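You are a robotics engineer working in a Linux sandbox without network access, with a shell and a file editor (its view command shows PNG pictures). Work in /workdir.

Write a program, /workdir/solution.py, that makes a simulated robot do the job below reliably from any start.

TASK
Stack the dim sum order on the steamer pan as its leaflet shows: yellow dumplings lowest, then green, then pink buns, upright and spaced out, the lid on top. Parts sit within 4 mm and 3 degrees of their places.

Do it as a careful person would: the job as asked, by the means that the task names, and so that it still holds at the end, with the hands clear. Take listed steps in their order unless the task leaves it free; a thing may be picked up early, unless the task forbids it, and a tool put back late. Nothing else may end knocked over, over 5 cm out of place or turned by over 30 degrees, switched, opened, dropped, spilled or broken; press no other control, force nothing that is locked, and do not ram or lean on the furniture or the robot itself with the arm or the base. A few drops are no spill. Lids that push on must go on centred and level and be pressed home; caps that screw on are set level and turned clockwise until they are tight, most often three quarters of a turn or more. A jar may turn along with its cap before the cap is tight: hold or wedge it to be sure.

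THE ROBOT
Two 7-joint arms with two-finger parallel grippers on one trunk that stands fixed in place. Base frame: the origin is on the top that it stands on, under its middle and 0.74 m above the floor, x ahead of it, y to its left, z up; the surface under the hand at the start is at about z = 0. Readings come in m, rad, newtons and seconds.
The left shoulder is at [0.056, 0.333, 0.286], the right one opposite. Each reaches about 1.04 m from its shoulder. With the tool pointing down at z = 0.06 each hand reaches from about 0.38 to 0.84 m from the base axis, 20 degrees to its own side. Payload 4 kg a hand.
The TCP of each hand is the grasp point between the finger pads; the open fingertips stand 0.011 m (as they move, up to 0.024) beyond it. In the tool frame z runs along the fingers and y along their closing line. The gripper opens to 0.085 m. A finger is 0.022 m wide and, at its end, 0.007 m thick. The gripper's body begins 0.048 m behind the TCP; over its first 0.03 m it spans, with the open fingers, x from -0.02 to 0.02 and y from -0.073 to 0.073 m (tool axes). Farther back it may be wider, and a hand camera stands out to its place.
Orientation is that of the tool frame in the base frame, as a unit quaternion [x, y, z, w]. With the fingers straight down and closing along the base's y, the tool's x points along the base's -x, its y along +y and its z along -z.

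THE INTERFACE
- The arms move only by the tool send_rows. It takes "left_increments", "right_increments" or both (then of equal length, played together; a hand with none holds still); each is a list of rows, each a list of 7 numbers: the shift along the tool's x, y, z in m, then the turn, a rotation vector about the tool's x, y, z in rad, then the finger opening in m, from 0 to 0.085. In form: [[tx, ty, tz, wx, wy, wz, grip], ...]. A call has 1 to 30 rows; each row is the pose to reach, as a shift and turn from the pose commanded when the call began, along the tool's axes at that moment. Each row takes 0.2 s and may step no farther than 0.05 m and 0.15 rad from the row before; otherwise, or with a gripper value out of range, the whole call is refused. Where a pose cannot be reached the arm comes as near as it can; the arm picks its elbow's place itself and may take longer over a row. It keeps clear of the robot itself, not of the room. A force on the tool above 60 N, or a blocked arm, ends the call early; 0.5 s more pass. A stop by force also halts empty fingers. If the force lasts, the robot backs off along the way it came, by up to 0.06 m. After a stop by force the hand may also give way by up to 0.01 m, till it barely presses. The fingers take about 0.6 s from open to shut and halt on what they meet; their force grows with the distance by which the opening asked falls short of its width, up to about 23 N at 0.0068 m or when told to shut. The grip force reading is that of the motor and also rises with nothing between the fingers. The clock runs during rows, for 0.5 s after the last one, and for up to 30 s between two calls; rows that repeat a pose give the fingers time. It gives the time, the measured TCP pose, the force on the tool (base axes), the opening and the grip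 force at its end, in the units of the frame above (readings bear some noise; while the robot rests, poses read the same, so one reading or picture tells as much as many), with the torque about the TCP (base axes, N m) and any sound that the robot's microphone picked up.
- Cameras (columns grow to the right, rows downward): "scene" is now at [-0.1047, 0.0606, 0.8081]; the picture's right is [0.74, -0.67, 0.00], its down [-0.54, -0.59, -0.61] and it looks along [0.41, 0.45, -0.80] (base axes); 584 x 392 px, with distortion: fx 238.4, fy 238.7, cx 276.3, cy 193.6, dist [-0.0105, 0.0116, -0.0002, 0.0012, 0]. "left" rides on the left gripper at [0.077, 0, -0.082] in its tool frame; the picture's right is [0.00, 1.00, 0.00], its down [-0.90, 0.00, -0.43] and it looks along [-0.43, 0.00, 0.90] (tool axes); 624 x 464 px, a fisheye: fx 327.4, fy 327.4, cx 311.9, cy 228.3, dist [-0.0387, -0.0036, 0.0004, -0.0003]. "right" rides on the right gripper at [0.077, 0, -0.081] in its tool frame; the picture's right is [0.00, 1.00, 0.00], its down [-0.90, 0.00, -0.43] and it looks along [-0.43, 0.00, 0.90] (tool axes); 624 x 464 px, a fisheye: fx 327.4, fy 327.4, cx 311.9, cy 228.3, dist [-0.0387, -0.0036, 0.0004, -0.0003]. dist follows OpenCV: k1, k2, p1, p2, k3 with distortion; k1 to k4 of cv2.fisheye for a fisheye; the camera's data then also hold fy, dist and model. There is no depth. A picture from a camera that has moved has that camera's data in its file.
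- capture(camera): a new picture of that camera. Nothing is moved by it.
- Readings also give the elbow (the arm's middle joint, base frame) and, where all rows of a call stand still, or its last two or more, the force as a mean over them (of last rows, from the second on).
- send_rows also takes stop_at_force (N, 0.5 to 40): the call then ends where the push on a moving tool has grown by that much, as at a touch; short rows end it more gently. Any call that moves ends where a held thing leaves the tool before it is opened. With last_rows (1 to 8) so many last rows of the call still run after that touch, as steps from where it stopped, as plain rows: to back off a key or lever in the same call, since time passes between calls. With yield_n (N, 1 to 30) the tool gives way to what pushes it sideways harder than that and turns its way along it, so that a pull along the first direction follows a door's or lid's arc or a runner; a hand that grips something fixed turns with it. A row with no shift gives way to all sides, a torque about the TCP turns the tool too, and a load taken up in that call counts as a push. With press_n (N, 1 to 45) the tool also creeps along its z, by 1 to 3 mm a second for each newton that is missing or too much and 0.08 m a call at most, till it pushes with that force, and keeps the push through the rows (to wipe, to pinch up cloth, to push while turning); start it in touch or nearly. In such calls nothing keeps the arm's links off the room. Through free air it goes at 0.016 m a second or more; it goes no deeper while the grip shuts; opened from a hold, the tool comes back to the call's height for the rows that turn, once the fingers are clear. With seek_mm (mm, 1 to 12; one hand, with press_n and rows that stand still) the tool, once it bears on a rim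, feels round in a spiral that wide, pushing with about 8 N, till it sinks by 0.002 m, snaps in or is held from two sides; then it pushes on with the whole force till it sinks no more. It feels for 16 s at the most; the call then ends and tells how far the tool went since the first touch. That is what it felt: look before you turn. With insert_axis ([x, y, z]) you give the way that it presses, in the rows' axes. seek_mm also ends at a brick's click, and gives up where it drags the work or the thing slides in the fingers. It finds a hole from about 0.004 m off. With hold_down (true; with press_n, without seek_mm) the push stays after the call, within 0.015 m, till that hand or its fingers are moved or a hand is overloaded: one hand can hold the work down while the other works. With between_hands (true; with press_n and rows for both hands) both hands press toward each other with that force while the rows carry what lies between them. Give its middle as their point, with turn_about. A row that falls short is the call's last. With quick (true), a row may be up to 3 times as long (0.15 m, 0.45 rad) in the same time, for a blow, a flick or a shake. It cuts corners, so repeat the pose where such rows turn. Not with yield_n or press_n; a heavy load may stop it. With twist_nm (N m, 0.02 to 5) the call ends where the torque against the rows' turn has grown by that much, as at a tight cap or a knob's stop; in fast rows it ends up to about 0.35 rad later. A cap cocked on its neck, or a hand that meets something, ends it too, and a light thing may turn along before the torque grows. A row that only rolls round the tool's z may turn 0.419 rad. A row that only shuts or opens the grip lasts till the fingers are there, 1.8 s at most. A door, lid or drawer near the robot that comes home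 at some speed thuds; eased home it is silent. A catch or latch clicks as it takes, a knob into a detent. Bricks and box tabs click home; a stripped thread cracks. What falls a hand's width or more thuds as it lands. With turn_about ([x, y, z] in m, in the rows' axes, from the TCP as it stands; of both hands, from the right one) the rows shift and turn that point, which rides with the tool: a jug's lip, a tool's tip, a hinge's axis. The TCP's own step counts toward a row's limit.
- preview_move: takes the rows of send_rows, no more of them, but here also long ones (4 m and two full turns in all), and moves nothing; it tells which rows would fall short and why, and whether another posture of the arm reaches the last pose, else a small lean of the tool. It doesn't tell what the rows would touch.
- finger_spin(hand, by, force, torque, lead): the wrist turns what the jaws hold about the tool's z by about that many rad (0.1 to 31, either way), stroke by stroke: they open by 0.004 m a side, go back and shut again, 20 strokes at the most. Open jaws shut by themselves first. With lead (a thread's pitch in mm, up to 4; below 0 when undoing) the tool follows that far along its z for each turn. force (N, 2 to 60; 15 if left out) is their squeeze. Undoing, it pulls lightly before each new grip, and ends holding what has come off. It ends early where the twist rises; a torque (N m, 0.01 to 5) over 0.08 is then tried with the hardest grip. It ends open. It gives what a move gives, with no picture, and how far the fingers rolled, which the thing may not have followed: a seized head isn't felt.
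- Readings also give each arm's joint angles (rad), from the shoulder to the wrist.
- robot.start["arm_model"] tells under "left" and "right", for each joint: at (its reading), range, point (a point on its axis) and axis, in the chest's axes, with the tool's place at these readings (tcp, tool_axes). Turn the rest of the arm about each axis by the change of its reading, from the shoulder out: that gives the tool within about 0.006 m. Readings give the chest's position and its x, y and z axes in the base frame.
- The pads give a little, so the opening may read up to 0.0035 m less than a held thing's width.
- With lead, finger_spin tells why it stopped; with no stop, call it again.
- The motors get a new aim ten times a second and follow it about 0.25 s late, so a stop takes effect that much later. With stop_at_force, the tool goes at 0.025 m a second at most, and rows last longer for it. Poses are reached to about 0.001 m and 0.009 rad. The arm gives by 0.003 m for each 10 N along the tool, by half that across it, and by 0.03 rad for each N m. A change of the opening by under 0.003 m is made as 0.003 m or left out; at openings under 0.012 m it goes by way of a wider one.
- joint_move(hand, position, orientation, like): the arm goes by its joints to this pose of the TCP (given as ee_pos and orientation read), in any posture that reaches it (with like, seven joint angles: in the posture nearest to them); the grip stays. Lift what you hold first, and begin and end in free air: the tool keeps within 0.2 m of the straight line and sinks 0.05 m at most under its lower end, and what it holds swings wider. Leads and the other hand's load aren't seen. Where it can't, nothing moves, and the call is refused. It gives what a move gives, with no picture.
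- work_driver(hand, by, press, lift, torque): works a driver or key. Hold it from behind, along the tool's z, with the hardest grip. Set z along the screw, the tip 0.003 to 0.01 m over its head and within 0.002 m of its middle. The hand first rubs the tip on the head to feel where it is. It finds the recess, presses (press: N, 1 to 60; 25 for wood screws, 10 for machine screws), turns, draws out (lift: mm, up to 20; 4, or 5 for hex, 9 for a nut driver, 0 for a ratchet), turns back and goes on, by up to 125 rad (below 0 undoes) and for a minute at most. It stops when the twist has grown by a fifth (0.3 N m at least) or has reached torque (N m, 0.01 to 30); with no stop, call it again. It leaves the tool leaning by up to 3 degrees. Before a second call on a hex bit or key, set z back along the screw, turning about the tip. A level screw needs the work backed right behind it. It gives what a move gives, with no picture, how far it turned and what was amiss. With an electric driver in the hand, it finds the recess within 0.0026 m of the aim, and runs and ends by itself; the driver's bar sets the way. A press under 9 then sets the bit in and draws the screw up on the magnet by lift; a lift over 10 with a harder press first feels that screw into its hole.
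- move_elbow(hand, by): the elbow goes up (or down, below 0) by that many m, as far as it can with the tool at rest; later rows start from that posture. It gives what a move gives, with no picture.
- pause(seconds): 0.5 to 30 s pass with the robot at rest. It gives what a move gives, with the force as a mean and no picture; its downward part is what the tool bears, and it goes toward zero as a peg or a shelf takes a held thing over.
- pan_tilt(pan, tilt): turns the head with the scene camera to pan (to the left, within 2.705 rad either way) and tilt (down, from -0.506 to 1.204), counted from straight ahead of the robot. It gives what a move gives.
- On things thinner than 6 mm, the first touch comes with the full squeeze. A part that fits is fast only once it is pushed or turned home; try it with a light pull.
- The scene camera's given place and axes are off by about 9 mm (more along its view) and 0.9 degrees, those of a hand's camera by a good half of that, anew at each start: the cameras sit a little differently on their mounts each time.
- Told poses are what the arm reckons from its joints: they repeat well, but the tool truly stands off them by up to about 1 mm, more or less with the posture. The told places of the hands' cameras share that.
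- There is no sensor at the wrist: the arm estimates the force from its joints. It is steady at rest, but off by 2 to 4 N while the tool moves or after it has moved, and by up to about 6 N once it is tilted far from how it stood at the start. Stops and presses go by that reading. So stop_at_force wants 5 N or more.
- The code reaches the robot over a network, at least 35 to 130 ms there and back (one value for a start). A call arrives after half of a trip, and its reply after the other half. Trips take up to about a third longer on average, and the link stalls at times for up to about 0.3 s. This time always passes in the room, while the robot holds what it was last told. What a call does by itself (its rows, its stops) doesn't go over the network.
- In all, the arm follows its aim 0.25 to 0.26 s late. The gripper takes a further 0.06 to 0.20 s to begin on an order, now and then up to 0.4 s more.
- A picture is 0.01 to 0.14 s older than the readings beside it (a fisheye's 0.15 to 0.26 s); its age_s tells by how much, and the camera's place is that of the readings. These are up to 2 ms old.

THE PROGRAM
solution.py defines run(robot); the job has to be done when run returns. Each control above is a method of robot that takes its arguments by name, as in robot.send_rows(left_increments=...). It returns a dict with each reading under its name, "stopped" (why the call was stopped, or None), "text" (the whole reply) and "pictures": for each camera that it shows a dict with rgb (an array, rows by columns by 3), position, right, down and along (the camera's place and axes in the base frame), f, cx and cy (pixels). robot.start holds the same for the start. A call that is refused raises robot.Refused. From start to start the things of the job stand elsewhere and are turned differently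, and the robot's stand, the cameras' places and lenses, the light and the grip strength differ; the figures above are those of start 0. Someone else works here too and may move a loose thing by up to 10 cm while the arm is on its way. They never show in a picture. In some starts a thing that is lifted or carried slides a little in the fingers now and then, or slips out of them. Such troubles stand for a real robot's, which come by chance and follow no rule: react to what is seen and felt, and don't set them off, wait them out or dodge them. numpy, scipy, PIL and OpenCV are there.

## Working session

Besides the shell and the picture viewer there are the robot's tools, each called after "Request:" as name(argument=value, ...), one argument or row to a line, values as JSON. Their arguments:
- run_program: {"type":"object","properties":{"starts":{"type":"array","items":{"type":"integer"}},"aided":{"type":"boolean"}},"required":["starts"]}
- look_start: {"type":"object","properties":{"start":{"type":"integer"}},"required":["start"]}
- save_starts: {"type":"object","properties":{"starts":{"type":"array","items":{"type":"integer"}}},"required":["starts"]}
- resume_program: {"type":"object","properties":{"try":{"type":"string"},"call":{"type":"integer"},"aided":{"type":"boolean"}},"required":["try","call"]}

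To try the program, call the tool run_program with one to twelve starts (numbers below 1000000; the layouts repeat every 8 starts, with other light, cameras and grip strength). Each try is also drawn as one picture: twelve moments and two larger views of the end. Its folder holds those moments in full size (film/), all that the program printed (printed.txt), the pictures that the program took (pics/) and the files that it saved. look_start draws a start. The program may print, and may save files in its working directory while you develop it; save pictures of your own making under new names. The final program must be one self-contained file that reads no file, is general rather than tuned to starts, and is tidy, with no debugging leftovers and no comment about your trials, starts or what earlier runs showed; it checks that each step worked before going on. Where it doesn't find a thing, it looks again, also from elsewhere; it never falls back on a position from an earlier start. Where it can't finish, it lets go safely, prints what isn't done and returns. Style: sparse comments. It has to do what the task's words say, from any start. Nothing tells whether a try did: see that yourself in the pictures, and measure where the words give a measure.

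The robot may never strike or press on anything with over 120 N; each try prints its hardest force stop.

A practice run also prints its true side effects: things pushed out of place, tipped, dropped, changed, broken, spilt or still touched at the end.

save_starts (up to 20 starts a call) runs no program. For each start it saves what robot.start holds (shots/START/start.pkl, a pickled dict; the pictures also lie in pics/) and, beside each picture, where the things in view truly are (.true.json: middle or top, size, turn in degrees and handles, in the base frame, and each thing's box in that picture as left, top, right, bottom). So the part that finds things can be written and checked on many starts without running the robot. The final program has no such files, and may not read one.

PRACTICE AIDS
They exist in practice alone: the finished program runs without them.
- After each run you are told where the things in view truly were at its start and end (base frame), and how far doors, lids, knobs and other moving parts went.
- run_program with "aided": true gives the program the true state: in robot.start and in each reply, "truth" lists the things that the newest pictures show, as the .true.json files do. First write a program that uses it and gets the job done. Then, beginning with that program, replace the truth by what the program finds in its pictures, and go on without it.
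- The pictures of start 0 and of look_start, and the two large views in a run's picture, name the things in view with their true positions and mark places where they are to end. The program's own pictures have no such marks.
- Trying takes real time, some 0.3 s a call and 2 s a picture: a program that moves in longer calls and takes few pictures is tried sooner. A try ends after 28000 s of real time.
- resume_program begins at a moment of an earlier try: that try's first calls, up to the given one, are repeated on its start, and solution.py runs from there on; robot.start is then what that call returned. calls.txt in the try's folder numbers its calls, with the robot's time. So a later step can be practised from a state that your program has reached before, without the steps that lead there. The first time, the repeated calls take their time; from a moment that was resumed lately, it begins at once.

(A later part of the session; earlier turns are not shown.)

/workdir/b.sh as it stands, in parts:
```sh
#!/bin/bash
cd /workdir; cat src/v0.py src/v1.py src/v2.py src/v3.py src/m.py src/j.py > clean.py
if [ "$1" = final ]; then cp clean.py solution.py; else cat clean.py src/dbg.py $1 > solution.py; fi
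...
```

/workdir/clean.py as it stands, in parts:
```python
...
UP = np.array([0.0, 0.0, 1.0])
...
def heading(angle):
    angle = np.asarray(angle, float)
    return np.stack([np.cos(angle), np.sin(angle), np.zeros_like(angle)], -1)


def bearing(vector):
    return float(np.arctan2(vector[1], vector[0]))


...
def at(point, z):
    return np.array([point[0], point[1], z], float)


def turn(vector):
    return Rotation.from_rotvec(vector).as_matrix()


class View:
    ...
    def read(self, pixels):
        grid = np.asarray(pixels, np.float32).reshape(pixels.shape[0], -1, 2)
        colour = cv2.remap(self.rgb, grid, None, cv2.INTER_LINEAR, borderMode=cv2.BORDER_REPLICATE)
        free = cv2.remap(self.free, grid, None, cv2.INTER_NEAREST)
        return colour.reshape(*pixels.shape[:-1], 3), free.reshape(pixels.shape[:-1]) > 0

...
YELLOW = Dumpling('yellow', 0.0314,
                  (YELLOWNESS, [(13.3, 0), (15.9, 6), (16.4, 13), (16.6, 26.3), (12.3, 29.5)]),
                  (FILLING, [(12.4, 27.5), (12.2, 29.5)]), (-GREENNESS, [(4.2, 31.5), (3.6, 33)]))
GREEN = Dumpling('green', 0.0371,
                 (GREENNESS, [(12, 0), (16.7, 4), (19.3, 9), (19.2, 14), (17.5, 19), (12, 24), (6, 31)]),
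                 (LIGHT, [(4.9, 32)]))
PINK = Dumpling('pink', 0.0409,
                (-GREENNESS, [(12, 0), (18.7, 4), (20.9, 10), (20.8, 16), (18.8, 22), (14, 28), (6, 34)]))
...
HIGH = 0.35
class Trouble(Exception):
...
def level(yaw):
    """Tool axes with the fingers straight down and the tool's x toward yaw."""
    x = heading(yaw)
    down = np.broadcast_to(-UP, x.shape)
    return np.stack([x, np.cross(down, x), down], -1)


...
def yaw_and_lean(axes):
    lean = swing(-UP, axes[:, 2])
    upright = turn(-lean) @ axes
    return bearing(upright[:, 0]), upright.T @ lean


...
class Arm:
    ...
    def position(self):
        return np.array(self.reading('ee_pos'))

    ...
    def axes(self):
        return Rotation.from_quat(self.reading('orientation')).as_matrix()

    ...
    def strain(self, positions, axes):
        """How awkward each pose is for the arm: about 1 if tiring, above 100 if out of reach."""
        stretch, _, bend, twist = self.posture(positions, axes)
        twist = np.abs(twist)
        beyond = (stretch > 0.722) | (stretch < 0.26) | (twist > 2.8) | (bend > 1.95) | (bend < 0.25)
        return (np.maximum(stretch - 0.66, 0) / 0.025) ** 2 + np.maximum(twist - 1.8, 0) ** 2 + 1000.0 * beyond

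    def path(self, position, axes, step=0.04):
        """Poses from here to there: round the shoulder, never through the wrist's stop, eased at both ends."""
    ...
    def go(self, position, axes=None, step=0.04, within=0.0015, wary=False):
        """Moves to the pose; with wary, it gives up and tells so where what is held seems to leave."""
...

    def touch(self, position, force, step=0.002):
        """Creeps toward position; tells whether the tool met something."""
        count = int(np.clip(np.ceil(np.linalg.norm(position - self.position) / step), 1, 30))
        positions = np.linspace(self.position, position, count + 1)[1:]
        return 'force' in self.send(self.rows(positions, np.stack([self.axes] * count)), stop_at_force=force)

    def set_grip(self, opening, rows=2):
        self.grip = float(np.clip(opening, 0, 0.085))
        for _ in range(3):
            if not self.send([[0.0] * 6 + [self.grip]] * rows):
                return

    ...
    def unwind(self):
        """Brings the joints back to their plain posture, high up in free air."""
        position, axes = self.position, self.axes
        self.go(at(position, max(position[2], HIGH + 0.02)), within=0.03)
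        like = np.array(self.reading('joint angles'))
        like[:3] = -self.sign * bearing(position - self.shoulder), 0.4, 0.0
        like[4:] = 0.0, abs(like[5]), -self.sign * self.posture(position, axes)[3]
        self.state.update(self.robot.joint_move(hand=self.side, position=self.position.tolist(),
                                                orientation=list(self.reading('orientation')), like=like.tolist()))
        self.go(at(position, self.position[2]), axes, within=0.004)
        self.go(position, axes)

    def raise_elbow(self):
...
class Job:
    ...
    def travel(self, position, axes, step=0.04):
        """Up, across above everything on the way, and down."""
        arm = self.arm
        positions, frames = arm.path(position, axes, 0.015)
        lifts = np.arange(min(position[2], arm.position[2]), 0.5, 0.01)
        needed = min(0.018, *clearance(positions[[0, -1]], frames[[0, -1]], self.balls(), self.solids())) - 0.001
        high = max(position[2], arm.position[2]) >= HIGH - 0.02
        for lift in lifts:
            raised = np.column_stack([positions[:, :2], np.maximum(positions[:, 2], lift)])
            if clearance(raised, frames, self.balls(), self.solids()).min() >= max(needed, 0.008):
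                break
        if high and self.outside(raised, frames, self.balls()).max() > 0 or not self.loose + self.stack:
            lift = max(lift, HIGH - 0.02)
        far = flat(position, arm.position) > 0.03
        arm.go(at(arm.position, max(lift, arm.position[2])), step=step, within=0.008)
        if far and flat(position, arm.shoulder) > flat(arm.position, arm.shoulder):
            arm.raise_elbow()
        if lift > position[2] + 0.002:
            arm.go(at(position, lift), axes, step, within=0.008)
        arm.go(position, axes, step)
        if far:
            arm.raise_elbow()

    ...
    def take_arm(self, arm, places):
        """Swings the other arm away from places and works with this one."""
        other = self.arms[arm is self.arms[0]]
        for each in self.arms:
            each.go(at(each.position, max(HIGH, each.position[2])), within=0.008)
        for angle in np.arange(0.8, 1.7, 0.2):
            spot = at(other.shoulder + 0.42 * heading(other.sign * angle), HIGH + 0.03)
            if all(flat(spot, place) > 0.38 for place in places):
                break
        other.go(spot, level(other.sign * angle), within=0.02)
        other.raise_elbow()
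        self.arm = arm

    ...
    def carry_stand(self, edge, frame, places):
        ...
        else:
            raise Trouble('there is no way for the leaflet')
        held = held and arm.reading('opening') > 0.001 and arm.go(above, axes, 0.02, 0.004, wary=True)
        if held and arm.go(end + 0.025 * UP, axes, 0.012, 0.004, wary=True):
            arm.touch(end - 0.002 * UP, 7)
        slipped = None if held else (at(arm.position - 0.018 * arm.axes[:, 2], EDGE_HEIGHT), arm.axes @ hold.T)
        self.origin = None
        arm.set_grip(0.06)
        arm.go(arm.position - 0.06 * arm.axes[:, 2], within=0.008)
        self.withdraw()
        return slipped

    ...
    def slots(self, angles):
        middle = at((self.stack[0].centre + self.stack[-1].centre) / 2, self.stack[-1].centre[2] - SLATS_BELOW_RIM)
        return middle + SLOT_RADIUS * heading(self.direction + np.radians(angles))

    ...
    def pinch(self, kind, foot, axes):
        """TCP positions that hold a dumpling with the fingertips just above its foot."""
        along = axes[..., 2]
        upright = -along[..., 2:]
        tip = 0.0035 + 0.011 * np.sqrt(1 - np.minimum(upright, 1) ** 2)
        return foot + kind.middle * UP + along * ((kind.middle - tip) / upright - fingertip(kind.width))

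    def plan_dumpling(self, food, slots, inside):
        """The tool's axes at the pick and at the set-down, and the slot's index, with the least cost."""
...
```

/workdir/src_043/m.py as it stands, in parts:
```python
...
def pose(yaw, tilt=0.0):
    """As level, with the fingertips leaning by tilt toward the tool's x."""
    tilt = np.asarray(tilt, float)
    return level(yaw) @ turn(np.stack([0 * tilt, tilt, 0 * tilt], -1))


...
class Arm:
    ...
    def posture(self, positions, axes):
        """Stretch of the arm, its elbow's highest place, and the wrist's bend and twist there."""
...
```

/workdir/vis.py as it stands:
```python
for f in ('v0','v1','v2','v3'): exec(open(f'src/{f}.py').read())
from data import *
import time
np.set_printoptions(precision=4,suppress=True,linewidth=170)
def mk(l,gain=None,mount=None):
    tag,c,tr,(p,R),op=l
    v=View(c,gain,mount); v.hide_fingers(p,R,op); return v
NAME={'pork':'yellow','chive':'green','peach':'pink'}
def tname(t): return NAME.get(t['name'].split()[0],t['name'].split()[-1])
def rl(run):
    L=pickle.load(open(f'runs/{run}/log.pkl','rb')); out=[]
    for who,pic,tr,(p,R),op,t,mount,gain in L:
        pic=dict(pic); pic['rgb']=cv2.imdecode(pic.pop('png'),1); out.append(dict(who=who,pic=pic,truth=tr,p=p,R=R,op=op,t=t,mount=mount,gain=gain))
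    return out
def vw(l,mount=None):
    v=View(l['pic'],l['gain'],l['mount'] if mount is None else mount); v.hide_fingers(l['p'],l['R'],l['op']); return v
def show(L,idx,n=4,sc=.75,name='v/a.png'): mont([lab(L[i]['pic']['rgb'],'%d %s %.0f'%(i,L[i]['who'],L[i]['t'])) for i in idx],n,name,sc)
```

Request:
run_program(
  starts=[77,85,93],
  aided=true,
)

```text
start 77: the program crashed; ended at 124 s after 66 calls; force stops 0; side effects: none; picture: runs/044_start77/film.png
truly, at the start (base frame, m): dim sum basket middle [0.601, 0.106, 0.04], turned 78.0 degrees; pork dumpling middle [0.738, 0.605, 0.03], turned 79.0 degrees; pork dumpling middle [0.692, 0.69, 0.03], turned 129.0 degrees; pork dumpling middle [0.631, 0.702, 0.03], turned 179.0 degrees; pork dumpling middle [0.495, 0.653, 0.03], turned -131.0 degrees; dim sum basket middle [0.428, 0.13, 0.04], turned 79.0 degrees; chive dumpling middle [0.616, 0.629, 0.032], turned 129.0 degrees; chive dumpling middle [0.509, 0.726, 0.032], turned 179.0 degrees; dim sum basket middle [0.461, 0.302, 0.04], turned 79.0 degrees; peach bun middle [0.677, 0.617, 0.034], turned 79.0 degrees; peach bun middle [0.556, 0.641, 0.034], turned 129.0 degrees; peach bun middle [0.57, 0.714, 0.034], turned 179.0 degrees; dim sum lid middle [0.5, 0.504, 0.042], turned 79.0 degrees; dim sum leaflet middle [0.564, 0.354, 0.089], turned 130.0 degrees; staff t-shirt middle [0.301, -0.097, 0.044], its own corners (two of the hem, then the upper outer ends) [[0.395, -0.106, 0.004], [0.287, -0.113, 0.002], [0.405, 0.014, 0.012], [0.358, -0.169, 0.001]], the middle of its top edge [0.199, -0.043, 0.005], 12% lying open; dim sum board middle [0.569, 0.393, 0.006], turned 79.0 degrees
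truly, at the end (base frame, m): dim sum basket middle [0.601, 0.106, 0.04], turned 78.0 degrees; pork dumpling middle [0.738, 0.605, 0.03], turned 79.0 degrees; pork dumpling middle [0.692, 0.69, 0.03], turned 129.0 degrees; pork dumpling middle [0.631, 0.702, 0.03], turned 179.0 degrees; dim sum basket middle [0.428, 0.13, 0.04], turned 79.0 degrees; chive dumpling middle [0.753, 0.677, 0.032], turned 79.0 degrees; chive dumpling middle [0.616, 0.629, 0.032], turned 129.0 degrees; dim sum basket middle [0.461, 0.302, 0.04], turned 79.0 degrees; peach bun middle [0.677, 0.617, 0.034], turned 79.0 degrees; peach bun middle [0.556, 0.641, 0.034], turned 129.0 degrees; peach bun middle [0.57, 0.714, 0.034], turned 179.0 degrees; dim sum leaflet middle [0.542, 0.468, 0.089], turned 118.0 degrees; dim sum board middle [0.569, 0.393, 0.006], turned 79.0 degrees; steamer pan middle [0.628, 0.381, 0.032], turned 79.0 degrees; dim sum tray middle [0.624, 0.665, 0.018], turned 79.0 degrees; folded staff t-shirt middle [0.414, -0.383, 0.029], turned 80.0 degrees
The leaflet lies on the parts; it is laid aside.
let go at 0.24
Trying again: the left hand cannot reach [0.523 0.456 0.316]
~~~~~~^^
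  File "solution.py", line 1421, in withdraw
    self.arm.go(at(self.arm.position, max(self.arm.position[2], HIGH)), within=0.02)
    ~~~~~~~~~~~^^^^^^^^^^^^^^^^^^^^^^^^^^^^^^^^^^^^^^^^^^^^^^^^^^^^^^^^^^^^^^^^^^^^^
  File "solution.py", line 1523, in go2
    return go(self,position,axes,step,within,wary)
  File "solution.py", line 715, in go
    raise Trouble(f'the {self.side} hand cannot reach {np.round(position, 3)}')
<run_path>.Trouble: the left hand cannot reach [0.515 0.451 0.35 ]

Traceback (most recent call last):
  File "solution.py", line 1527, in run
    job.withdraw()
    ~~~~~~~~~~~~^^
  File "solution.py", line 1421, in withdraw
    self.arm.go(at(self.arm.position, max(self.arm.position[2], HIGH)), within=0.02)
    ~~~~~~~~~~~^^^^^^^^^^^^^^^^^^^^^^^^^^^^^^^^^^^^^^^^^^^^^^^^^^^^^^^^^^^^^^^^^^^^^
  File "solution.py", line 1523, in go2
    return go(self,position,axes,step,within,wary)
  File "solution.py", line 715, in go
    raise Trouble(f'the {self.side} hand cannot reach {np.round(position, 3)}')
<run_path>.Trouble: the left hand cannot reach [0.514 0.451 0.35 ]

start 85: the program ran to its end; ended at 292 s after 149 calls; force stops 0; side effects: none; picture: runs/044_start85/film.png
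truly, at the start (base frame, m): dim sum basket middle [0.602, 0.106, 0.04], turned 78.0 degrees; pork dumpling middle [0.738, 0.605, 0.03], turned 79.0 degrees; pork dumpling middle [0.692, 0.689, 0.03], turned 129.0 degrees; pork dumpling middle [0.631, 0.702, 0.03], turned 179.0 degrees; pork dumpling middle [0.495, 0.653, 0.03], turned -131.0 degrees; dim sum basket middle [0.428, 0.13, 0.04], turned 79.0 degrees; chive dumpling middle [0.753, 0.677, 0.032], turned 79.0 degrees; chive dumpling middle [0.617, 0.629, 0.032], turned 129.0 degrees; chive dumpling middle [0.51, 0.726, 0.032], turned 179.0 degrees; dim sum basket middle [0.461, 0.302, 0.04], turned 79.0 degrees; peach bun middle [0.677, 0.617, 0.034], turned 79.0 degrees; peach bun middle [0.556, 0.641, 0.034], turned 129.0 degrees; peach bun middle [0.57, 0.714, 0.034], turned 179.0 degrees; dim sum lid middle [0.5, 0.504, 0.042], turned 79.0 degrees; dim sum tray middle [0.624, 0.665, 0.018], turned 79.0 degrees; dim sum leaflet middle [0.564, 0.353, 0.089], turned 130.0 degrees
truly, at the end (base frame, m): dim sum basket middle [0.602, 0.106, 0.04], turned 78.0 degrees; pork dumpling middle [0.738, 0.605, 0.03], turned 79.0 degrees; pork dumpling middle [0.692, 0.689, 0.03], turned 129.0 degrees; pork dumpling middle [0.631, 0.702, 0.03], turned 179.0 degrees; pork dumpling middle [0.495, 0.653, 0.03], turned -131.0 degrees; dim sum basket middle [0.428, 0.13, 0.04], turned 79.0 degrees; chive dumpling middle [0.753, 0.677, 0.032], turned 79.0 degrees; chive dumpling middle [0.617, 0.629, 0.032], turned 129.0 degrees; chive dumpling middle [0.51, 0.726, 0.032], turned 179.0 degrees; dim sum basket middle [0.461, 0.302, 0.04], turned 79.0 degrees; peach bun middle [0.677, 0.617, 0.034], turned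 79.0 degrees; peach bun middle [0.556, 0.641, 0.034], turned 129.0 degrees; peach bun middle [0.57, 0.714, 0.034], turned 179.0 degrees; dim sum lid middle [0.5, 0.503, 0.042], turned 79.0 degrees; steamer pan middle [0.628, 0.381, 0.032], turned 79.0 degrees; dim sum board middle [0.569, 0.393, 0.006], turned 79.0 degrees
The leaflet lies on the parts; it is laid aside.
let go at 0.16
Trying again: the left hand cannot reach [0.523 0.42  0.35 ]
Trying again: the left hand cannot reach [0.522 0.421 0.35 ]
The leaflet lies on the parts; it is laid aside.
survey ok 14

start 93: the program ran to its end; ended at 226 s after 106 calls; force stops 0; side effects: none; picture: runs/044_start93/film.png
truly, at the start (base frame, m): dim sum basket middle [0.602, 0.106, 0.04], turned 78.0 degrees; pork dumpling middle [0.738, 0.605, 0.03], turned 79.0 degrees; pork dumpling middle [0.692, 0.689, 0.03], turned 129.0 degrees; pork dumpling middle [0.631, 0.702, 0.03], turned 179.0 degrees; pork dumpling middle [0.495, 0.653, 0.03], turned -131.0 degrees; dim sum basket middle [0.428, 0.13, 0.04], turned 79.0 degrees; chive dumpling middle [0.753, 0.677, 0.032], turned 79.0 degrees; chive dumpling middle [0.617, 0.629, 0.032], turned 129.0 degrees; chive dumpling middle [0.51, 0.726, 0.032], turned 179.0 degrees; dim sum basket middle [0.461, 0.302, 0.04], turned 79.0 degrees; peach bun middle [0.677, 0.617, 0.034], turned 79.0 degrees; peach bun middle [0.556, 0.641, 0.034], turned 129.0 degrees; peach bun middle [0.57, 0.714, 0.034], turned 179.0 degrees; dim sum lid middle [0.5, 0.504, 0.042], turned 79.0 degrees; staff t-shirt middle [0.301, -0.097, 0.044], its own corners (two of the hem, then the upper outer ends) [[0.395, -0.107, 0.004], [0.287, -0.113, 0.002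], [0.405, 0.014, 0.012], [0.358, -0.169, 0.001]], the middle of its top edge [0.199, -0.043, 0.005], 12% lying open; dim sum leaflet middle [0.564, 0.353, 0.089], turned 130.0 degrees
truly, at the end (base frame, m): dim sum basket middle [0.602, 0.106, 0.04], turned 78.0 degrees; pork dumpling middle [0.738, 0.605, 0.03], turned 79.0 degrees; pork dumpling middle [0.692, 0.689, 0.03], turned 129.0 degrees; pork dumpling middle [0.631, 0.702, 0.03], turned 179.0 degrees; pork dumpling middle [0.495, 0.653, 0.03], turned -131.0 degrees; dim sum basket middle [0.428, 0.13, 0.04], turned 79.0 degrees; chive dumpling middle [0.753, 0.677, 0.032], turned 79.0 degrees; chive dumpling middle [0.617, 0.629, 0.032], turned 129.0 degrees; chive dumpling middle [0.51, 0.726, 0.032], turned 179.0 degrees; dim sum basket middle [0.461, 0.302, 0.04], turned 79.0 degrees; peach bun middle [0.677, 0.617, 0.034], turned 79.0 degrees; peach bun middle [0.556, 0.641, 0.034], turned 129.0 degrees; peach bun middle [0.57, 0.714, 0.034], turned 179.0 degrees; dim sum lid middle [0.508, 0.503, 0.042], turned 79.0 degrees; steamer pan middle [0.628, 0.381, 0.032], turned 79.0 degrees; dim sum board middle [0.569, 0.393, 0.006], turned 79.0 degrees
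The leaflet lies on the parts; it is laid aside.
let go at 0.74
survey ok 14
```

```bash
cd /workdir; cp solution_043.py solution.py; for s in 77 85 93; do echo $s; cut -c1-260 runs/044_start$s/notes.txt | head -14; done
```

```text
77
85
  21.4   loose pan None None
  21.4   loose pan None None
  21.4   loose basket None None
 108.1 SHORT left hand out of reach, approached as far as the arm can: row 4 (row 4: joint 6 at its end (1 is at the shoulder); short by 0.007 m and 0.017 rad)
 109.0 SHORT left hand out of reach, approached as far as the arm can: row 2 (row 2: joint 6 at its end (1 is at the shoulder); short by 0.015 m and 0.0 rad)
 110.0 SHORT left hand out of reach, approached as far as the arm can: row 2 (row 2: joint 6 at its end (1 is at the shoulder); short by 0.013 m and 0.017 rad)
 111.0 SHORT left hand out of reach, approached as far as the arm can: row 2 (row 2: joint 6 at its end (1 is at the shoulder); short by 0.011 m and 0.017 rad)
 111.7 SHORT left hand out of reach, approached as far as the arm can: row 1 (row 1: joint 6 at its end (1 is at the shoulder); short by 0.026 m and 0.035 rad)
 112.5 SHORT left hand out of reach, approached as far as the arm can: row 1 (row 1: joint 6 at its end (1 is at the shoulder); short by 0.021 m and 0.017 rad)
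 113.3 SHORT left hand out of reach, approached as far as the arm can: row 1 (row 1: joint 6 at its end (1 is at the shoulder); short by 0.018 m and 0.017 rad)
 114.3 SHORT left hand out of reach, approached as far as the arm can: row 2 (row 2: joint 6 at its end (1 is at the shoulder); short by 0.014 m and 0.0 rad)
 115.2 SHORT left hand out of reach, approached as far as the arm can: row 2 (row 2: joint 6 at its end (1 is at the shoulder); short by 0.013 m and 0.017 rad)
 117.7 UNWIND left [-0.39, 0.77, -0.28, 0.76, -0.02, 2.05, 1.16]
 119.0 SHORT left hand out of reach, approached as far as the arm can: row 1 (row 1: joint 6 at its end (1 is at the shoulder); short by 0.014 m and 0.0 rad)
93
  17.9   loose pan None None
  17.9   loose basket None None
 158.5 touch True [0.4, 0.6, 16.1] [0.2, 0.2, -1.6]
 198.1 mount left [0.9, 1.3, 6.7, -13.0, 4.6, -1.6] 15
 222.8 survey dir 78.7 pan [628.6, 381.4, 52.0] 14 pics 33cut: runs/044_start77/notes.txt: No such file or directory
```

View /workdir/runs/044_start77/film.png

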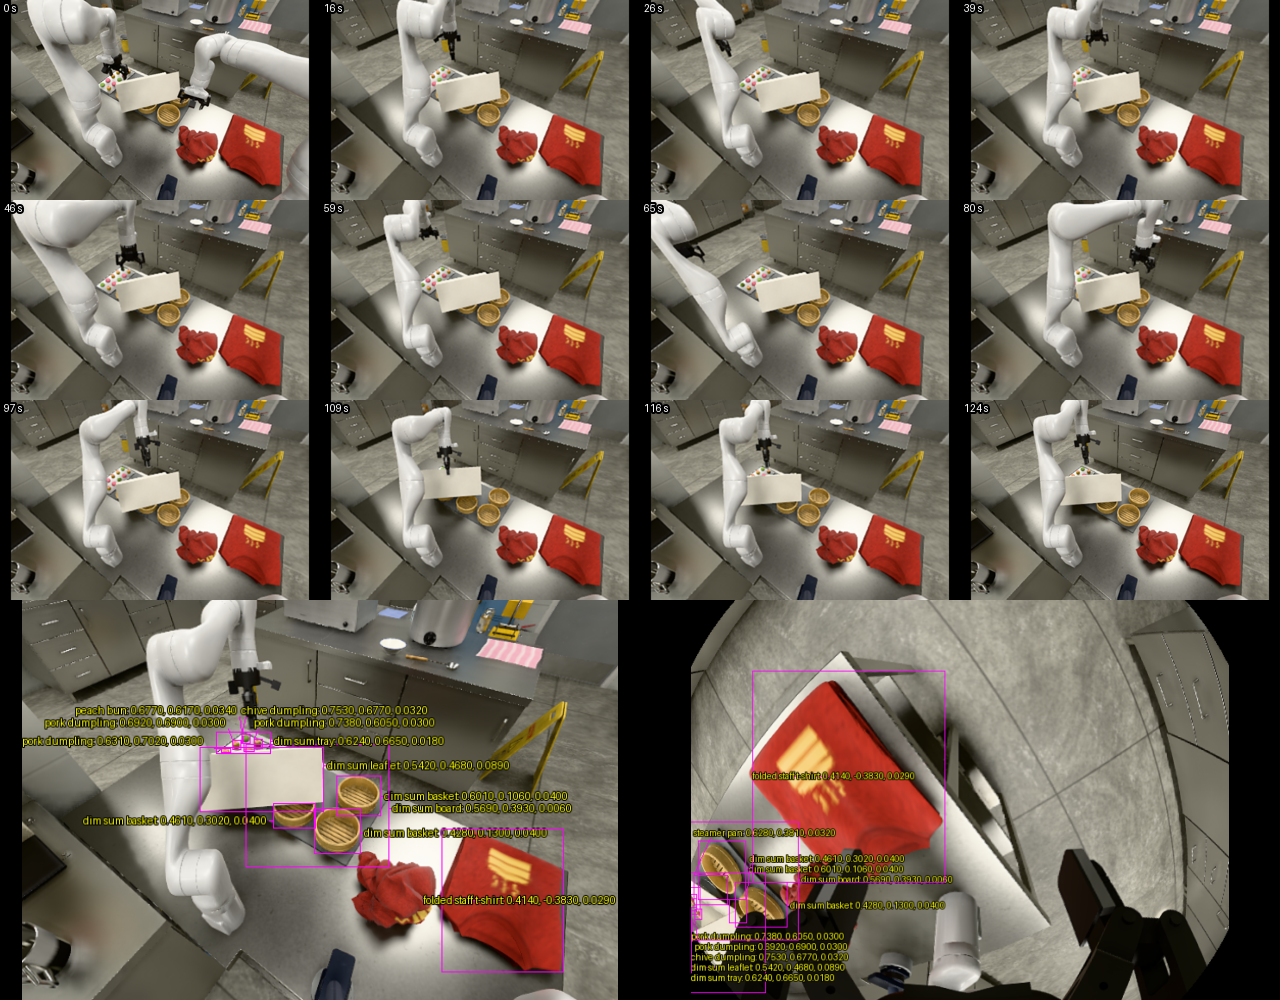

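```bash
cd /workdir; diff -rq src src_043; python3 - <<'E'
def edit(f,*reps):
    s=open(f).read()
    for a,b in reps:
        assert s.count(a)==1,a
        s=s.replace(a,b)
    open(f,'w').write(s)
edit('src/m.py',("""    def touch(self, position, force, step=0.002):
""","""    def rise(self, height, step=0.04):
        \"\"\"Goes up to this height; where straight up is out of reach, the hand comes level or nearer on the way.\"\"\"
        climb = max(height - self.position[2], 0)
        inward = heading(bearing(self.shoulder - self.position))
        frames = [self.axes] + [level(yaw_and_lean(self.axes)[0])] * bool(climb > 0.02 and height > 0.3)
        ways = [(self.position + climb * UP + shift * inward, axes)
                for shift in np.arange(0, climb + 0.001, 0.02) for axes in frames]
        self.go(*min(ways, key=lambda way: self.strain(*way) > 100), step, within=0.008)

    def touch(self, position, force, step=0.002):
"""),
("""        self.go(at(position, max(position[2], HIGH + 0.02)), within=0.03)
""","""        self.rise(HIGH + 0.02)
"""),
("""        self.go(at(position, self.position[2]), axes, within=0.004)
        self.go(position, axes)
""","""        self.go(position, axes)
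"""))
edit('src/j.py',("arm.go(at(arm.position, max(lift, arm.position[2])), step=step, within=0.008)","arm.rise(lift, step)"),
("each.go(at(each.position, max(HIGH, each.position[2])), within=0.008)","each.rise(HIGH)"),
("self.arm.go(at(self.arm.position, max(self.arm.position[2], HIGH)), within=0.02)","self.arm.rise(HIGH)"),
("""        arm.go(arm.position - 0.06 * arm.axes[:, 2], within=0.008)
""","""        if held:
            arm.go(arm.position - 0.06 * arm.axes[:, 2], within=0.008)
"""))
E
sed -n '/def unwind/,/def raise_elbow/p' src/m.py
cat > e27.py <<'E'

_run2=run
def run(robot):
    S={'n':0}; go=Arm.go; done=set()
    def once(k):
        if k in done: return False
        done.add(k); return True
    def go2(self,position,axes=None,step=.04,within=.0015,wary=False):
        if wary and not TR['job'].stack:
            S['n']+=1
            if S['n']==2:
                P,A=self.path(position,axes,.02); k=int(.24*len(P)); go(self,P[k],A[k],step,within); self.set_grip(.012); robot.pause(seconds=1); return False
        return go(self,position,axes,step,within,wary)
    Arm.go=go2
    ho=Job.holds
    def holds(s,v,kind,*a):
        if kind is YELLOW and once('y'): raise Trouble('test: yellow just lifted')
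        if kind is GREEN and s.load is not None and once('g'): raise Trouble('test: green over basket')
        return ho(s,v,kind,*a)
    Job.holds=holds
    ft=Job.find_top
    def find_top(s,v,h):
        if s.load is not None and len(s.load)>1 and len(s.stack) in(3,4) and once(len(s.stack)): raise Trouble('test: part held')
        return ft(s,v,h)
    Job.find_top=find_top
    md=Job.move_dumpling
    def move(s,food,an,ins):
        if food not in ins and (food.shape is PINK and len(an)==1 and once('p') or food.shape is GREEN and once('g2')):
            A=s.plan_dumpling(food,s.slots(an),ins)[0]; s.travel(s.pinch(food.shape,food.centre,A)+.06*UP,A); s.loose=[t for t in s.loose if t.shape is not food.shape]; return 'moved'
        return md(s,food,an,ins)
    Job.move_dumpling=move
    _run2(robot)
E
./b.sh e27.py; awk 'length>120' clean.py | wc -l
```

```text
    def unwind(self):
        """Brings the joints back to their plain posture, high up in free air."""
        position, axes = self.position, self.axes
        self.rise(HIGH + 0.02)
        like = np.array(self.reading('joint angles'))
        like[:3] = -self.sign * bearing(position - self.shoulder), 0.4, 0.0
        like[4:] = 0.0, abs(like[5]), -self.sign * self.posture(position, axes)[3]
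        self.state.update(self.robot.joint_move(hand=self.side, position=self.position.tolist(),
                                                orientation=list(self.reading('orientation')), like=like.tolist()))
        self.go(position, axes)

    def raise_elbow(self):
0
```

Request:
run_program(
  starts=[77,79,81,84],
  aided=true,
)

```text
start 77: the program ran to its end; ended at 242 s after 128 calls; force stops 0; side effects: none; picture: runs/045_start77/film.png
truly, at the start (base frame, m): dim sum basket middle [0.601, 0.106, 0.04], turned 78.0 degrees; pork dumpling middle [0.738, 0.605, 0.03], turned 79.0 degrees; pork dumpling middle [0.692, 0.69, 0.03], turned 129.0 degrees; pork dumpling middle [0.631, 0.702, 0.03], turned 179.0 degrees; pork dumpling middle [0.495, 0.653, 0.03], turned -131.0 degrees; dim sum basket middle [0.428, 0.13, 0.04], turned 79.0 degrees; chive dumpling middle [0.616, 0.629, 0.032], turned 129.0 degrees; chive dumpling middle [0.509, 0.726, 0.032], turned 179.0 degrees; dim sum basket middle [0.461, 0.302, 0.04], turned 79.0 degrees; peach bun middle [0.677, 0.617, 0.034], turned 79.0 degrees; peach bun middle [0.556, 0.641, 0.034], turned 129.0 degrees; peach bun middle [0.57, 0.714, 0.034], turned 179.0 degrees; dim sum lid middle [0.5, 0.504, 0.042], turned 79.0 degrees; dim sum leaflet middle [0.564, 0.354, 0.089], turned 130.0 degrees; staff t-shirt middle [0.301, -0.097, 0.044], its own corners (two of the hem, then the upper outer ends) [[0.395, -0.106, 0.004], [0.287, -0.113, 0.002], [0.405, 0.014, 0.012], [0.358, -0.169, 0.001]], the middle of its top edge [0.199, -0.043, 0.005], 12% lying open; dim sum board middle [0.569, 0.393, 0.006], turned 79.0 degrees
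truly, at the end (base frame, m): dim sum basket middle [0.601, 0.106, 0.04], turned 78.0 degrees; pork dumpling middle [0.738, 0.605, 0.03], turned 79.0 degrees; pork dumpling middle [0.692, 0.69, 0.03], turned 129.0 degrees; pork dumpling middle [0.631, 0.702, 0.03], turned 179.0 degrees; dim sum basket middle [0.428, 0.13, 0.04], turned 79.0 degrees; chive dumpling middle [0.753, 0.677, 0.032], turned 79.0 degrees; chive dumpling middle [0.616, 0.629, 0.032], turned 129.0 degrees; dim sum basket middle [0.461, 0.301, 0.04], turned 79.0 degrees; peach bun middle [0.677, 0.617, 0.034], turned 79.0 degrees; peach bun middle [0.57, 0.714, 0.034], turned 179.0 degrees; dim sum leaflet middle [0.547, 0.471, 0.085], turned 119.0 degrees; steamer pan middle [0.628, 0.381, 0.032], turned 79.0 degrees; dim sum board middle [0.569, 0.393, 0.006], turned 79.0 degrees; dim sum tray middle [0.624, 0.665, 0.018], turned 79.0 degrees; folded staff t-shirt middle [0.414, -0.383, 0.029], turned 80.0 degrees
The leaflet lies on the parts; it is laid aside.
Trying again: the left hand cannot reach [0.522 0.452 0.33 ]
The leaflet lies on the parts; it is laid aside.
Trying again: the left hand cannot reach [0.518 0.452 0.33 ]
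Not done: the whole order (the left hand cannot reach [0.578 0.408 0.37 ]).
end t 242.3 calls 82 pics 40 elbow 0.099

start 79: the program ran to its end; ended at 880 s after 596 calls; force stops 0; side effects: none; picture: runs/045_start79/film.png
truly, at the start (base frame, m): dim sum basket middle [0.269, -0.226, 0.04], turned 35.0 degrees; pork dumpling middle [0.713, 0.04, 0.03], turned 35.0 degrees; pork dumpling middle [0.738, 0.133, 0.03], turned 85.0 degrees; pork dumpling middle [0.703, 0.184, 0.03], turned 135.0 degrees; pork dumpling middle [0.571, 0.243, 0.03], turned -175.0 degrees; dim sum basket middle [0.161, -0.089, 0.04], turned 35.0 degrees; chive dumpling middle [0.774, 0.082, 0.032], turned 35.0 degrees; chive dumpling middle [0.642, 0.141, 0.032], turned 85.0 degrees; chive dumpling middle [0.632, 0.285, 0.032], turned 135.0 degrees; dim sum basket middle [0.304, 0.011, 0.04], turned 35.0 degrees; peach bun middle [0.677, 0.09, 0.034], turned 35.0 degrees; peach bun middle [0.606, 0.192, 0.034], turned 85.0 degrees; peach bun middle [0.667, 0.234, 0.034], turned 135.0 degrees; dim sum lid middle [0.471, 0.131, 0.042], turned 35.0 degrees; dim sum leaflet middle [0.338, 0.308, 0.133], turned 37.0 degrees; steamer pan middle [0.479, -0.046, 0.032], turned 35.0 degrees
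truly, at the end (base frame, m): dim sum basket middle [0.479, -0.046, 0.122], turned 35.0 degrees; pork dumpling middle [0.473, -0.08, 0.071], turned 17.0 degrees; dim sum basket middle [0.161, -0.089, 0.04], turned 35.0 degrees; chive dumpling middle [0.754, 0.156, 0.032], turned -105.0 degrees; chive dumpling middle [0.512, -0.043, 0.122], turned 8.0 degrees; chive dumpling middle [0.464, -0.078, 0.122], turned 118.0 degrees; dim sum basket middle [0.478, -0.046, 0.073], turned 35.0 degrees; peach bun middle [0.677, 0.09, 0.034], turned 35.0 degrees; peach bun middle [0.606, 0.192, 0.034], turned 85.0 degrees; peach bun middle [0.667, 0.234, 0.034], turned 135.0 degrees; dim sum lid middle [0.471, 0.131, 0.042], turned 35.0 degrees; steamer pan middle [0.479, -0.046, 0.032], turned 35.0 degrees; dim sum board middle [0.444, 0.003, 0.006], turned 35.0 degrees; dim sum tray middle [0.672, 0.162, 0.018], turned 35.0 degrees
Trying again: test: yellow just lifted
Trying again: test: green over basket
Trying again: not found: green
Not done: the green dumplings and all above them (not found: green).
end t 880.1 calls 400 pics 185 elbow 0.159

start 81: the program ran to its end; ended at 821 s after 612 calls; force stops 0; side effects: none; picture: runs/045_start81/film.png
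truly, at the start (base frame, m): dim sum basket middle [0.23, -0.228, 0.04], turned 33.0 degrees; pork dumpling middle [0.681, 0.025, 0.03], turned 33.0 degrees; pork dumpling middle [0.708, 0.118, 0.03], turned 83.0 degrees; pork dumpling middle [0.674, 0.169, 0.03], turned 133.0 degrees; pork dumpling middle [0.544, 0.232, 0.03], turned -177.0 degrees; dim sum basket middle [0.125, -0.088, 0.04], turned 33.0 degrees; chive dumpling middle [0.742, 0.066, 0.032], turned 33.0 degrees; chive dumpling middle [0.612, 0.129, 0.032], turned 83.0 degrees; chive dumpling middle [0.606, 0.273, 0.032], turned 133.0 degrees; dim sum basket middle [0.271, 0.008, 0.04], turned 33.0 degrees; peach bun middle [0.646, 0.077, 0.034], turned 33.0 degrees; peach bun middle [0.578, 0.18, 0.034], turned 83.0 degrees; peach bun middle [0.64, 0.221, 0.034], turned 133.0 degrees; dim sum lid middle [0.441, 0.123, 0.042], turned 33.0 degrees; dim sum leaflet middle [0.338, 0.31, 0.133], turned 37.0 degrees; steamer pan middle [0.444, -0.054, 0.032], turned 33.0 degrees
truly, at the end (base frame, m): dim sum basket middle [0.444, -0.053, 0.122], turned 33.0 degrees; dim sum basket middle [0.444, -0.054, 0.171], turned 33.0 degrees; dim sum basket middle [0.445, -0.054, 0.073], turned 33.0 degrees; dim sum lid middle [0.444, -0.054, 0.222], turned 34.0 degrees; steamer pan middle [0.444, -0.054, 0.032], turned 33.0 degrees; dim sum board middle [0.411, -0.004, 0.006], turned 33.0 degrees; dim sum tray middle [0.643, 0.149, 0.018], turned 33.0 degrees; dim sum leaflet middle [0.338, 0.31, 0.133], turned 37.0 degrees
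Trying again: test: yellow just lifted
Trying again: test: green over basket
Trying again: test: part held
Trying again: test: part held
The order is stacked.
end t 821.0 calls 432 pics 163 elbow 0.122

start 84: the program ran to its end; ended at 840 s after 589 calls; force stops 0; side effects: none; picture: runs/045_start84/film.png
truly, at the start (base frame, m): dim sum basket middle [0.572, 0.184, 0.04], turned 78.0 degrees; pork dumpling middle [0.716, 0.681, 0.03], turned 78.0 degrees; pork dumpling middle [0.671, 0.766, 0.03], turned 128.0 degrees; pork dumpling middle [0.611, 0.779, 0.03], turned 178.0 degrees; pork dumpling middle [0.474, 0.733, 0.03], turned -132.0 degrees; dim sum basket middle [0.4, 0.211, 0.04], turned 78.0 degrees; chive dumpling middle [0.732, 0.753, 0.032], turned 78.0 degrees; chive dumpling middle [0.595, 0.707, 0.032], turned 128.0 degrees; chive dumpling middle [0.489, 0.805, 0.032], turned 178.0 degrees; dim sum basket middle [0.436, 0.382, 0.04], turned 78.0 degrees; peach bun middle [0.656, 0.694, 0.034], turned 78.0 degrees; peach bun middle [0.534, 0.72, 0.034], turned 128.0 degrees; peach bun middle [0.55, 0.792, 0.034], turned 178.0 degrees; dim sum lid middle [0.476, 0.583, 0.042], turned 78.0 degrees; staff t-shirt middle [0.27, -0.015, 0.044], its own corners (two of the hem, then the upper outer ends) [[0.364, -0.026, 0.004], [0.255, -0.031, 0.002], [0.375, 0.095, 0.012], [0.325, -0.088, 0.001]], the middle of its top edge [0.168, 0.04, 0.005], 12% lying open; dim sum leaflet middle [0.259, 0.617, 0.133], turned 72.0 degrees
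truly, at the end (base frame, m): dim sum basket middle [0.603, 0.458, 0.122], turned 78.0 degrees; dim sum basket middle [0.603, 0.458, 0.171], turned 78.0 degrees; dim sum basket middle [0.602, 0.459, 0.073], turned 78.0 degrees; dim sum lid middle [0.603, 0.459, 0.222], turned 78.0 degrees; steamer pan middle [0.603, 0.458, 0.032], turned 78.0 degrees; dim sum board middle [0.544, 0.471, 0.006], turned 78.0 degrees; dim sum tray middle [0.603, 0.743, 0.018], turned 78.0 degrees; dim sum leaflet middle [0.259, 0.617, 0.133], turned 72.0 degrees
Trying again: test: yellow just lifted
Trying again: test: green over basket
Trying again: test: part held
Trying again: test: part held
The order is stacked.
end t 839.7 calls 421 pics 156 elbow 0.119
```

```bash
cd /workdir; cp solution_043.py solution.py; for s in 77 79; do echo $s; grep -v GRIP runs/045_start$s/notes.txt | sed 's/left hand out of reach, approached as far as the arm can//' | cut -c1-170 | head -32; done
```

```text
77
  20.8   loose pan None None
  20.8   loose basket None None
 136.4 SHORT : row 19 (row 19: joint 6 at its end (1 is at the shoulder); short by 0.003 m and 0.052 rad)
 137.4 SHORT : row 2 (row 2: joint 6 at its end (1 is at the shoulder); short by 0.005 m and 0.087 rad)
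 138.5 SHORT : row 2 (row 2: joint 6 at its end (1 is at the shoulder); short by 0.005 m and 0.105 rad)
 139.5 SHORT : row 2 (row 2: joint 6 at its end (1 is at the shoulder); short by 0.005 m and 0.105 rad)
 140.5 SHORT : row 2 (row 2: joint 6 at its end (1 is at the shoulder); short by 0.004 m and 0.105 rad)
 141.4 SHORT : row 1 (row 1: joint 6 at its end (1 is at the shoulder); short by 0.009 m and 0.0 rad)
 142.2 SHORT : row 1 (row 1: joint 6 at its end (1 is at the shoulder); short by 0.006 m and 0.017 rad)
 148.1 UNWIND left [0.01, 0.76, 0.31, 0.72, 0.0, 2.05, -1.12]
 149.5 SHORT : row 1 (row 1: joint 6 at its end (1 is at the shoulder); short by 0.009 m and 0.0 rad)
 233.2 SHORT : row 14 (row 14: joint 6 at its end (1 is at the shoulder); short by 0.013 m and 0.122 rad)
 234.2 SHORT : row 2 (row 2: joint 6 at its end (1 is at the shoulder); short by 0.008 m and 0.087 rad)
 235.3 SHORT : row 2 (row 2: joint 6 at its end (1 is at the shoulder); short by 0.011 m and 0.087 rad)
 236.3 SHORT : row 2 (row 2: joint 6 at its end (1 is at the shoulder); short by 0.01 m and 0.087 rad)
 237.1 SHORT : row 1 (row 1: joint 6 at its end (1 is at the shoulder); short by 0.012 m and 0.0 rad)
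 237.9 SHORT : row 1 (row 1: joint 6 at its end (1 is at the shoulder); short by 0.009 m and 0.017 rad)
 239.7 SHORT : row 1 (row 1: joint 6 at its end (1 is at the shoulder); short by 0.02 m and 0.017 rad)
 240.7 SHORT : row 1 (row 1: joint 6 at its end (1 is at the shoulder); short by 0.017 m and 0.0 rad)
 241.5 SHORT : row 1 (row 1: joint 6 at its end (1 is at the shoulder); short by 0.014 m and 0.017 rad)
 242.3 SHORT : row 1 (row 1: joint 6 at its end (1 is at the shoulder); short by 0.012 m and 0.0 rad)
79
  10.7   loose pan ([2.1, -0.6, -7.0], [-1.1, 0.0], 0.0, 's1.00') true-est [0.9, -7.3, 7.0] yaw 35.0 tilt 0
  10.7   loose basket ([-1.4, 1.2, -8.0], [0.0, -1.9], 35.3, 's0.92') true-est [0.4, -6.1, 8.0] yaw 35.0 tilt 0
  45.4 mount left [-2.7, 4.4, -5.3, 10.7, -7.1, 3.5] 15
  75.8 survey dir 35.0 pan [478.5, -45.1, 52.0] 14 pics 11
 112.4 STACKED basket [-0.8, 0.7, 49.0] -0.3 true-est [0.3, -1.7, -0.0] yaw 35.0 tilt 0
 138.0 UNWIND left [0.47, 0.81, 0.13, 0.51, -0.07, 1.63, -0.13]
 306.5 filled yellow [0.6, 1.0, 0.8, 0.6] ['[1.0, 0.1, -0.0]', '[-0.2, -1.2, -0.0]', '[1.0, -1.4, -0.0]', '[0.2, -1.2, -0.0]']
 343.1 STACKED basket [0.2, 0.2, 98.0] 0.1 true-est [0.3, -1.3, -0.0] yaw 35.0 tilt 0
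 392.5 UNWIND left [0.33, 0.63, 0.09, 0.83, -0.09, 1.53, 0.26]
 468.1 STOP stopped in row 6 (left hand): the held thing left the tool; the comman rows 6 grip 36.3 35.3
 472.0    holds False true-est [-48.4, -35.8, -68.1] yaw 118.0 tilt 0 op -1.8
 472.0 green lost from [773.0, 83.0, 16.0] tilt 0.35 
 535.1 green moved from [755.0, 159.0, 16.0] tilt 0.25 
 594.0 green moved from [752.0, 156.0, 16.0] tilt 0.25 
 650.8 green moved from [753.0, 156.0, 16.0] tilt 0.25 
 725.8 UNWIND left [0.59, 0.74, -0.02, 0.76, -0.01, 1.14, 0.05]
 775.1 green moved from [756.0, 161.0, 16.0] tilt 0.25 
 811.1 green moved from [755.0, 162.0, 16.0] tilt 0.25 
```

View /workdir/runs/045_start77/film.png

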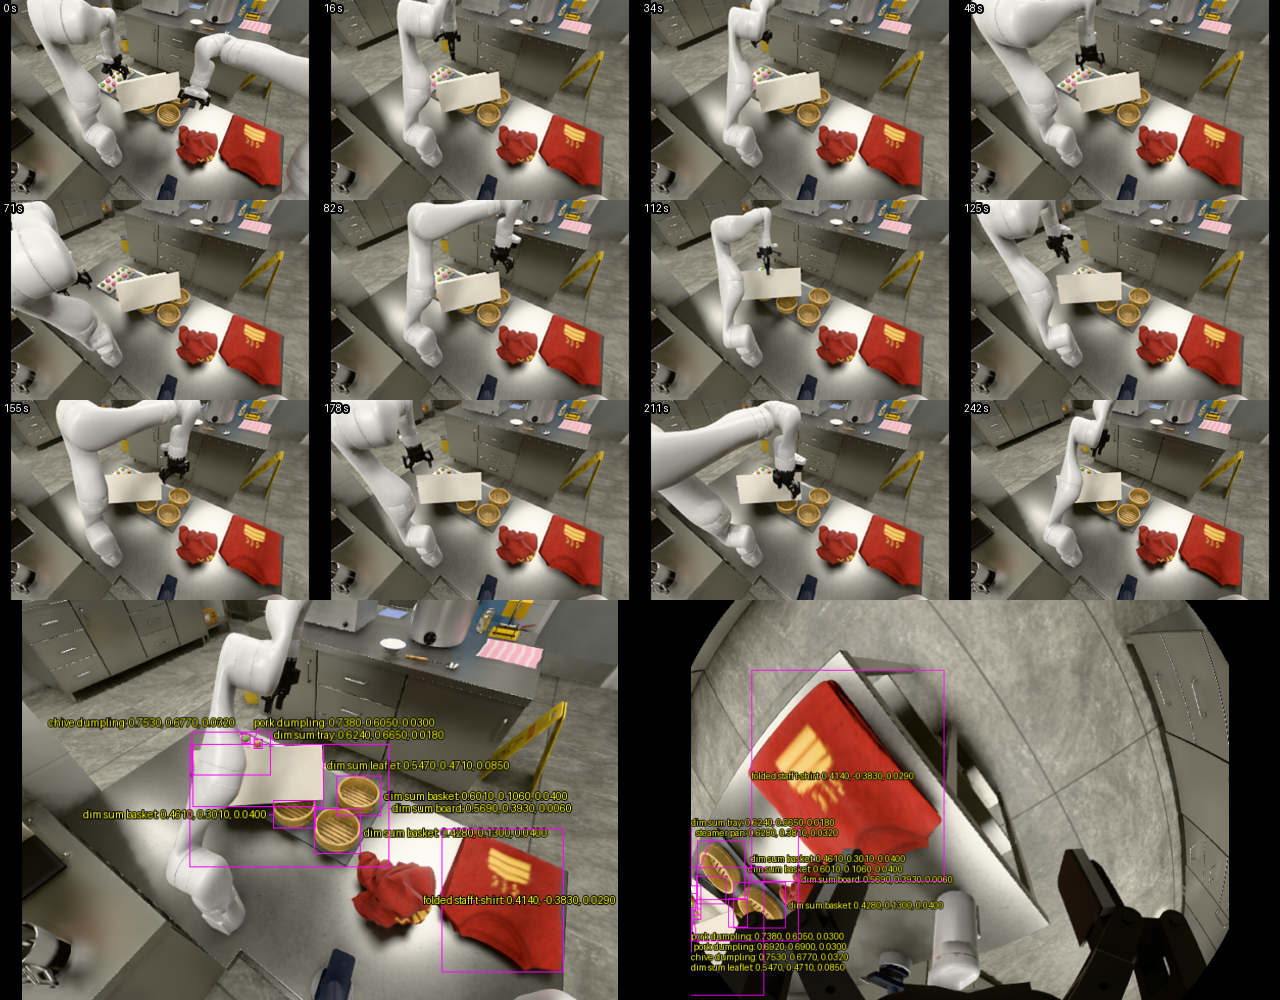

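```bash
cd /workdir; grep -l DROP runs/*/notes.txt | tr '\n' ' '; echo; grep -h DROP runs/*/notes.txt | awk '{print $3,$4,$6,$8,$10}' | sort | awk '{printf "%s w%s r%s z%s t%s; ",substr($1,1,1),$2,$3,$4,$5}'; echo; grep -l "fallen" t*.py | tr '\n' ' '; grep -hE " lost | missed " runs/0[2-4]*/notes.txt | cut -c1-80 | tail -20; ls -d runs/0[2-4]* | wc -l
cat > t58.py <<'E'
exec(open('vis.py').read()); exec(open('src/m.py').read())
L=rl('045_start79'); i=[i for i,l in enumerate(L) if 534<l['t']<536][0]
print([(t['centre'],t['tilt'],t['yaw']) for t in L[i]['truth'] if tname(t)=='green'], L[i]['truth'][0].keys())
show(L,[i-1,i],2,1)
a=Arm(None,'left',{'chest position':[0,0,.2857],'left_opening':.08})
for e,y in (([.575,.345,.239],130),([.55,.46,.239],119)):
  for lean in (0,.3,-.3):
    for way in (1,-1):
        R=turn(np.radians(y)*UP)@turn([0,np.pi/6,0])@pose(way*np.pi/2,lean); p=e+.018*R[:,2]
        print(y,lean,way,[np.round([a.posture(q,R)[k] for k in(0,2,3)],2).tolist() for q in(p,at(p-.06*R[:,2],.33))])
E
python3 t58.py
```

```text
runs/026_start52/notes.txt runs/027_start10/notes.txt runs/027_start33/notes.txt runs/027_start47/notes.txt runs/027_start52/notes.txt runs/027_start8/notes.txt 
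g w0 r21 z73 t0; g w0 r21 z73 t0; g w0 r42 z78 t55; g w0 r9 z73 t0; g w2 r88 z31 t137; g w4 r157 z28 t0; p w1 r43 z33 t128; p w2 r97 z30 t0; y w0 r21 z71 t0; y w0 r27 z72 t92; y w1 r45 z31 t92; y w2 r62 z30 t0; y w3 r14 z71 t0; y w4 r123 z27 t92; 
t25.py  141.6 yellow missed from [593.0, 782.0, 16.0] tilt 0.10 sq 0.065 
 131.7 yellow missed from [713.0, 40.0, 16.0] tilt 0.20 sq 0.065 
 439.2 pink missed from [595.0, 739.0, 16.0] tilt 0.15 sq 0.065 
 121.7 yellow missed from [656.0, 771.0, 16.0] tilt 0.30 sq 0.065 
 164.8 yellow missed from [703.0, 686.0, 16.0] tilt 0.30 sq 0.065 
 330.3 green missed from [716.0, 759.0, 16.0] tilt 0.40 sq 0.065 
 234.0 yellow missed from [471.0, 672.0, 16.0] tilt 0.00 sq 0.065 
 170.7 yellow missed from [708.0, 118.0, 16.0] tilt 0.15 sq 0.065 
 232.0 yellow missed from [738.0, 604.0, 16.0] tilt 0.25 sq 0.065 
 311.5 yellow missed from [631.0, 702.0, 16.0] tilt 0.15 sq 0.065 
 280.2 yellow missed from [692.0, 689.0, 16.0] tilt 0.30 
 193.8 yellow missed from [606.0, 723.0, 16.0] tilt 0.15 
 472.0 green lost from [773.0, 83.0, 16.0] tilt 0.35 
 257.0 yellow missed from [673.0, 169.0, 16.0] tilt 0.00 
108
[([0.754, 0.156, 0.032], 115, -105.0), ([0.512, -0.043, 0.122], 0, 8.0), ([0.464, -0.078, 0.122], 0, 118.0)] dict_keys(['name', 'centre', 'size', 'yaw', 'tilt', 'foot_top_z'])
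130 0 1 [[0.49, 0.87, -3.12], [0.53, 1.15, -2.98]]
130 0 -1 [[0.49, 0.87, 0.02], [0.53, 1.15, 0.16]]
130 0.3 1 [[0.56, 1.28, -3.1], [0.61, 1.56, -2.98]]
130 0.3 -1 [[0.42, 0.41, 0.0], [0.45, 0.71, 0.28]]
130 -0.3 1 [[0.42, 0.41, -3.14], [0.45, 0.71, -2.86]]
130 -0.3 -1 [[0.56, 1.28, 0.04], [0.61, 1.56, 0.16]]
119 0 1 [[0.54, 1.15, 2.84], [0.59, 1.44, 2.96]]
119 0 -1 [[0.54, 1.15, -0.3], [0.59, 1.44, -0.19]]
119 0.3 1 [[0.61, 1.56, 2.94], [0.67, 1.88, 3.07]]
119 0.3 -1 [[0.45, 0.75, -0.5], [0.49, 1.03, -0.3]]
119 -0.3 1 [[0.45, 0.75, 2.64], [0.49, 1.03, 2.84]]
119 -0.3 -1 [[0.61, 1.56, -0.2], [0.67, 1.88, -0.08]]
```

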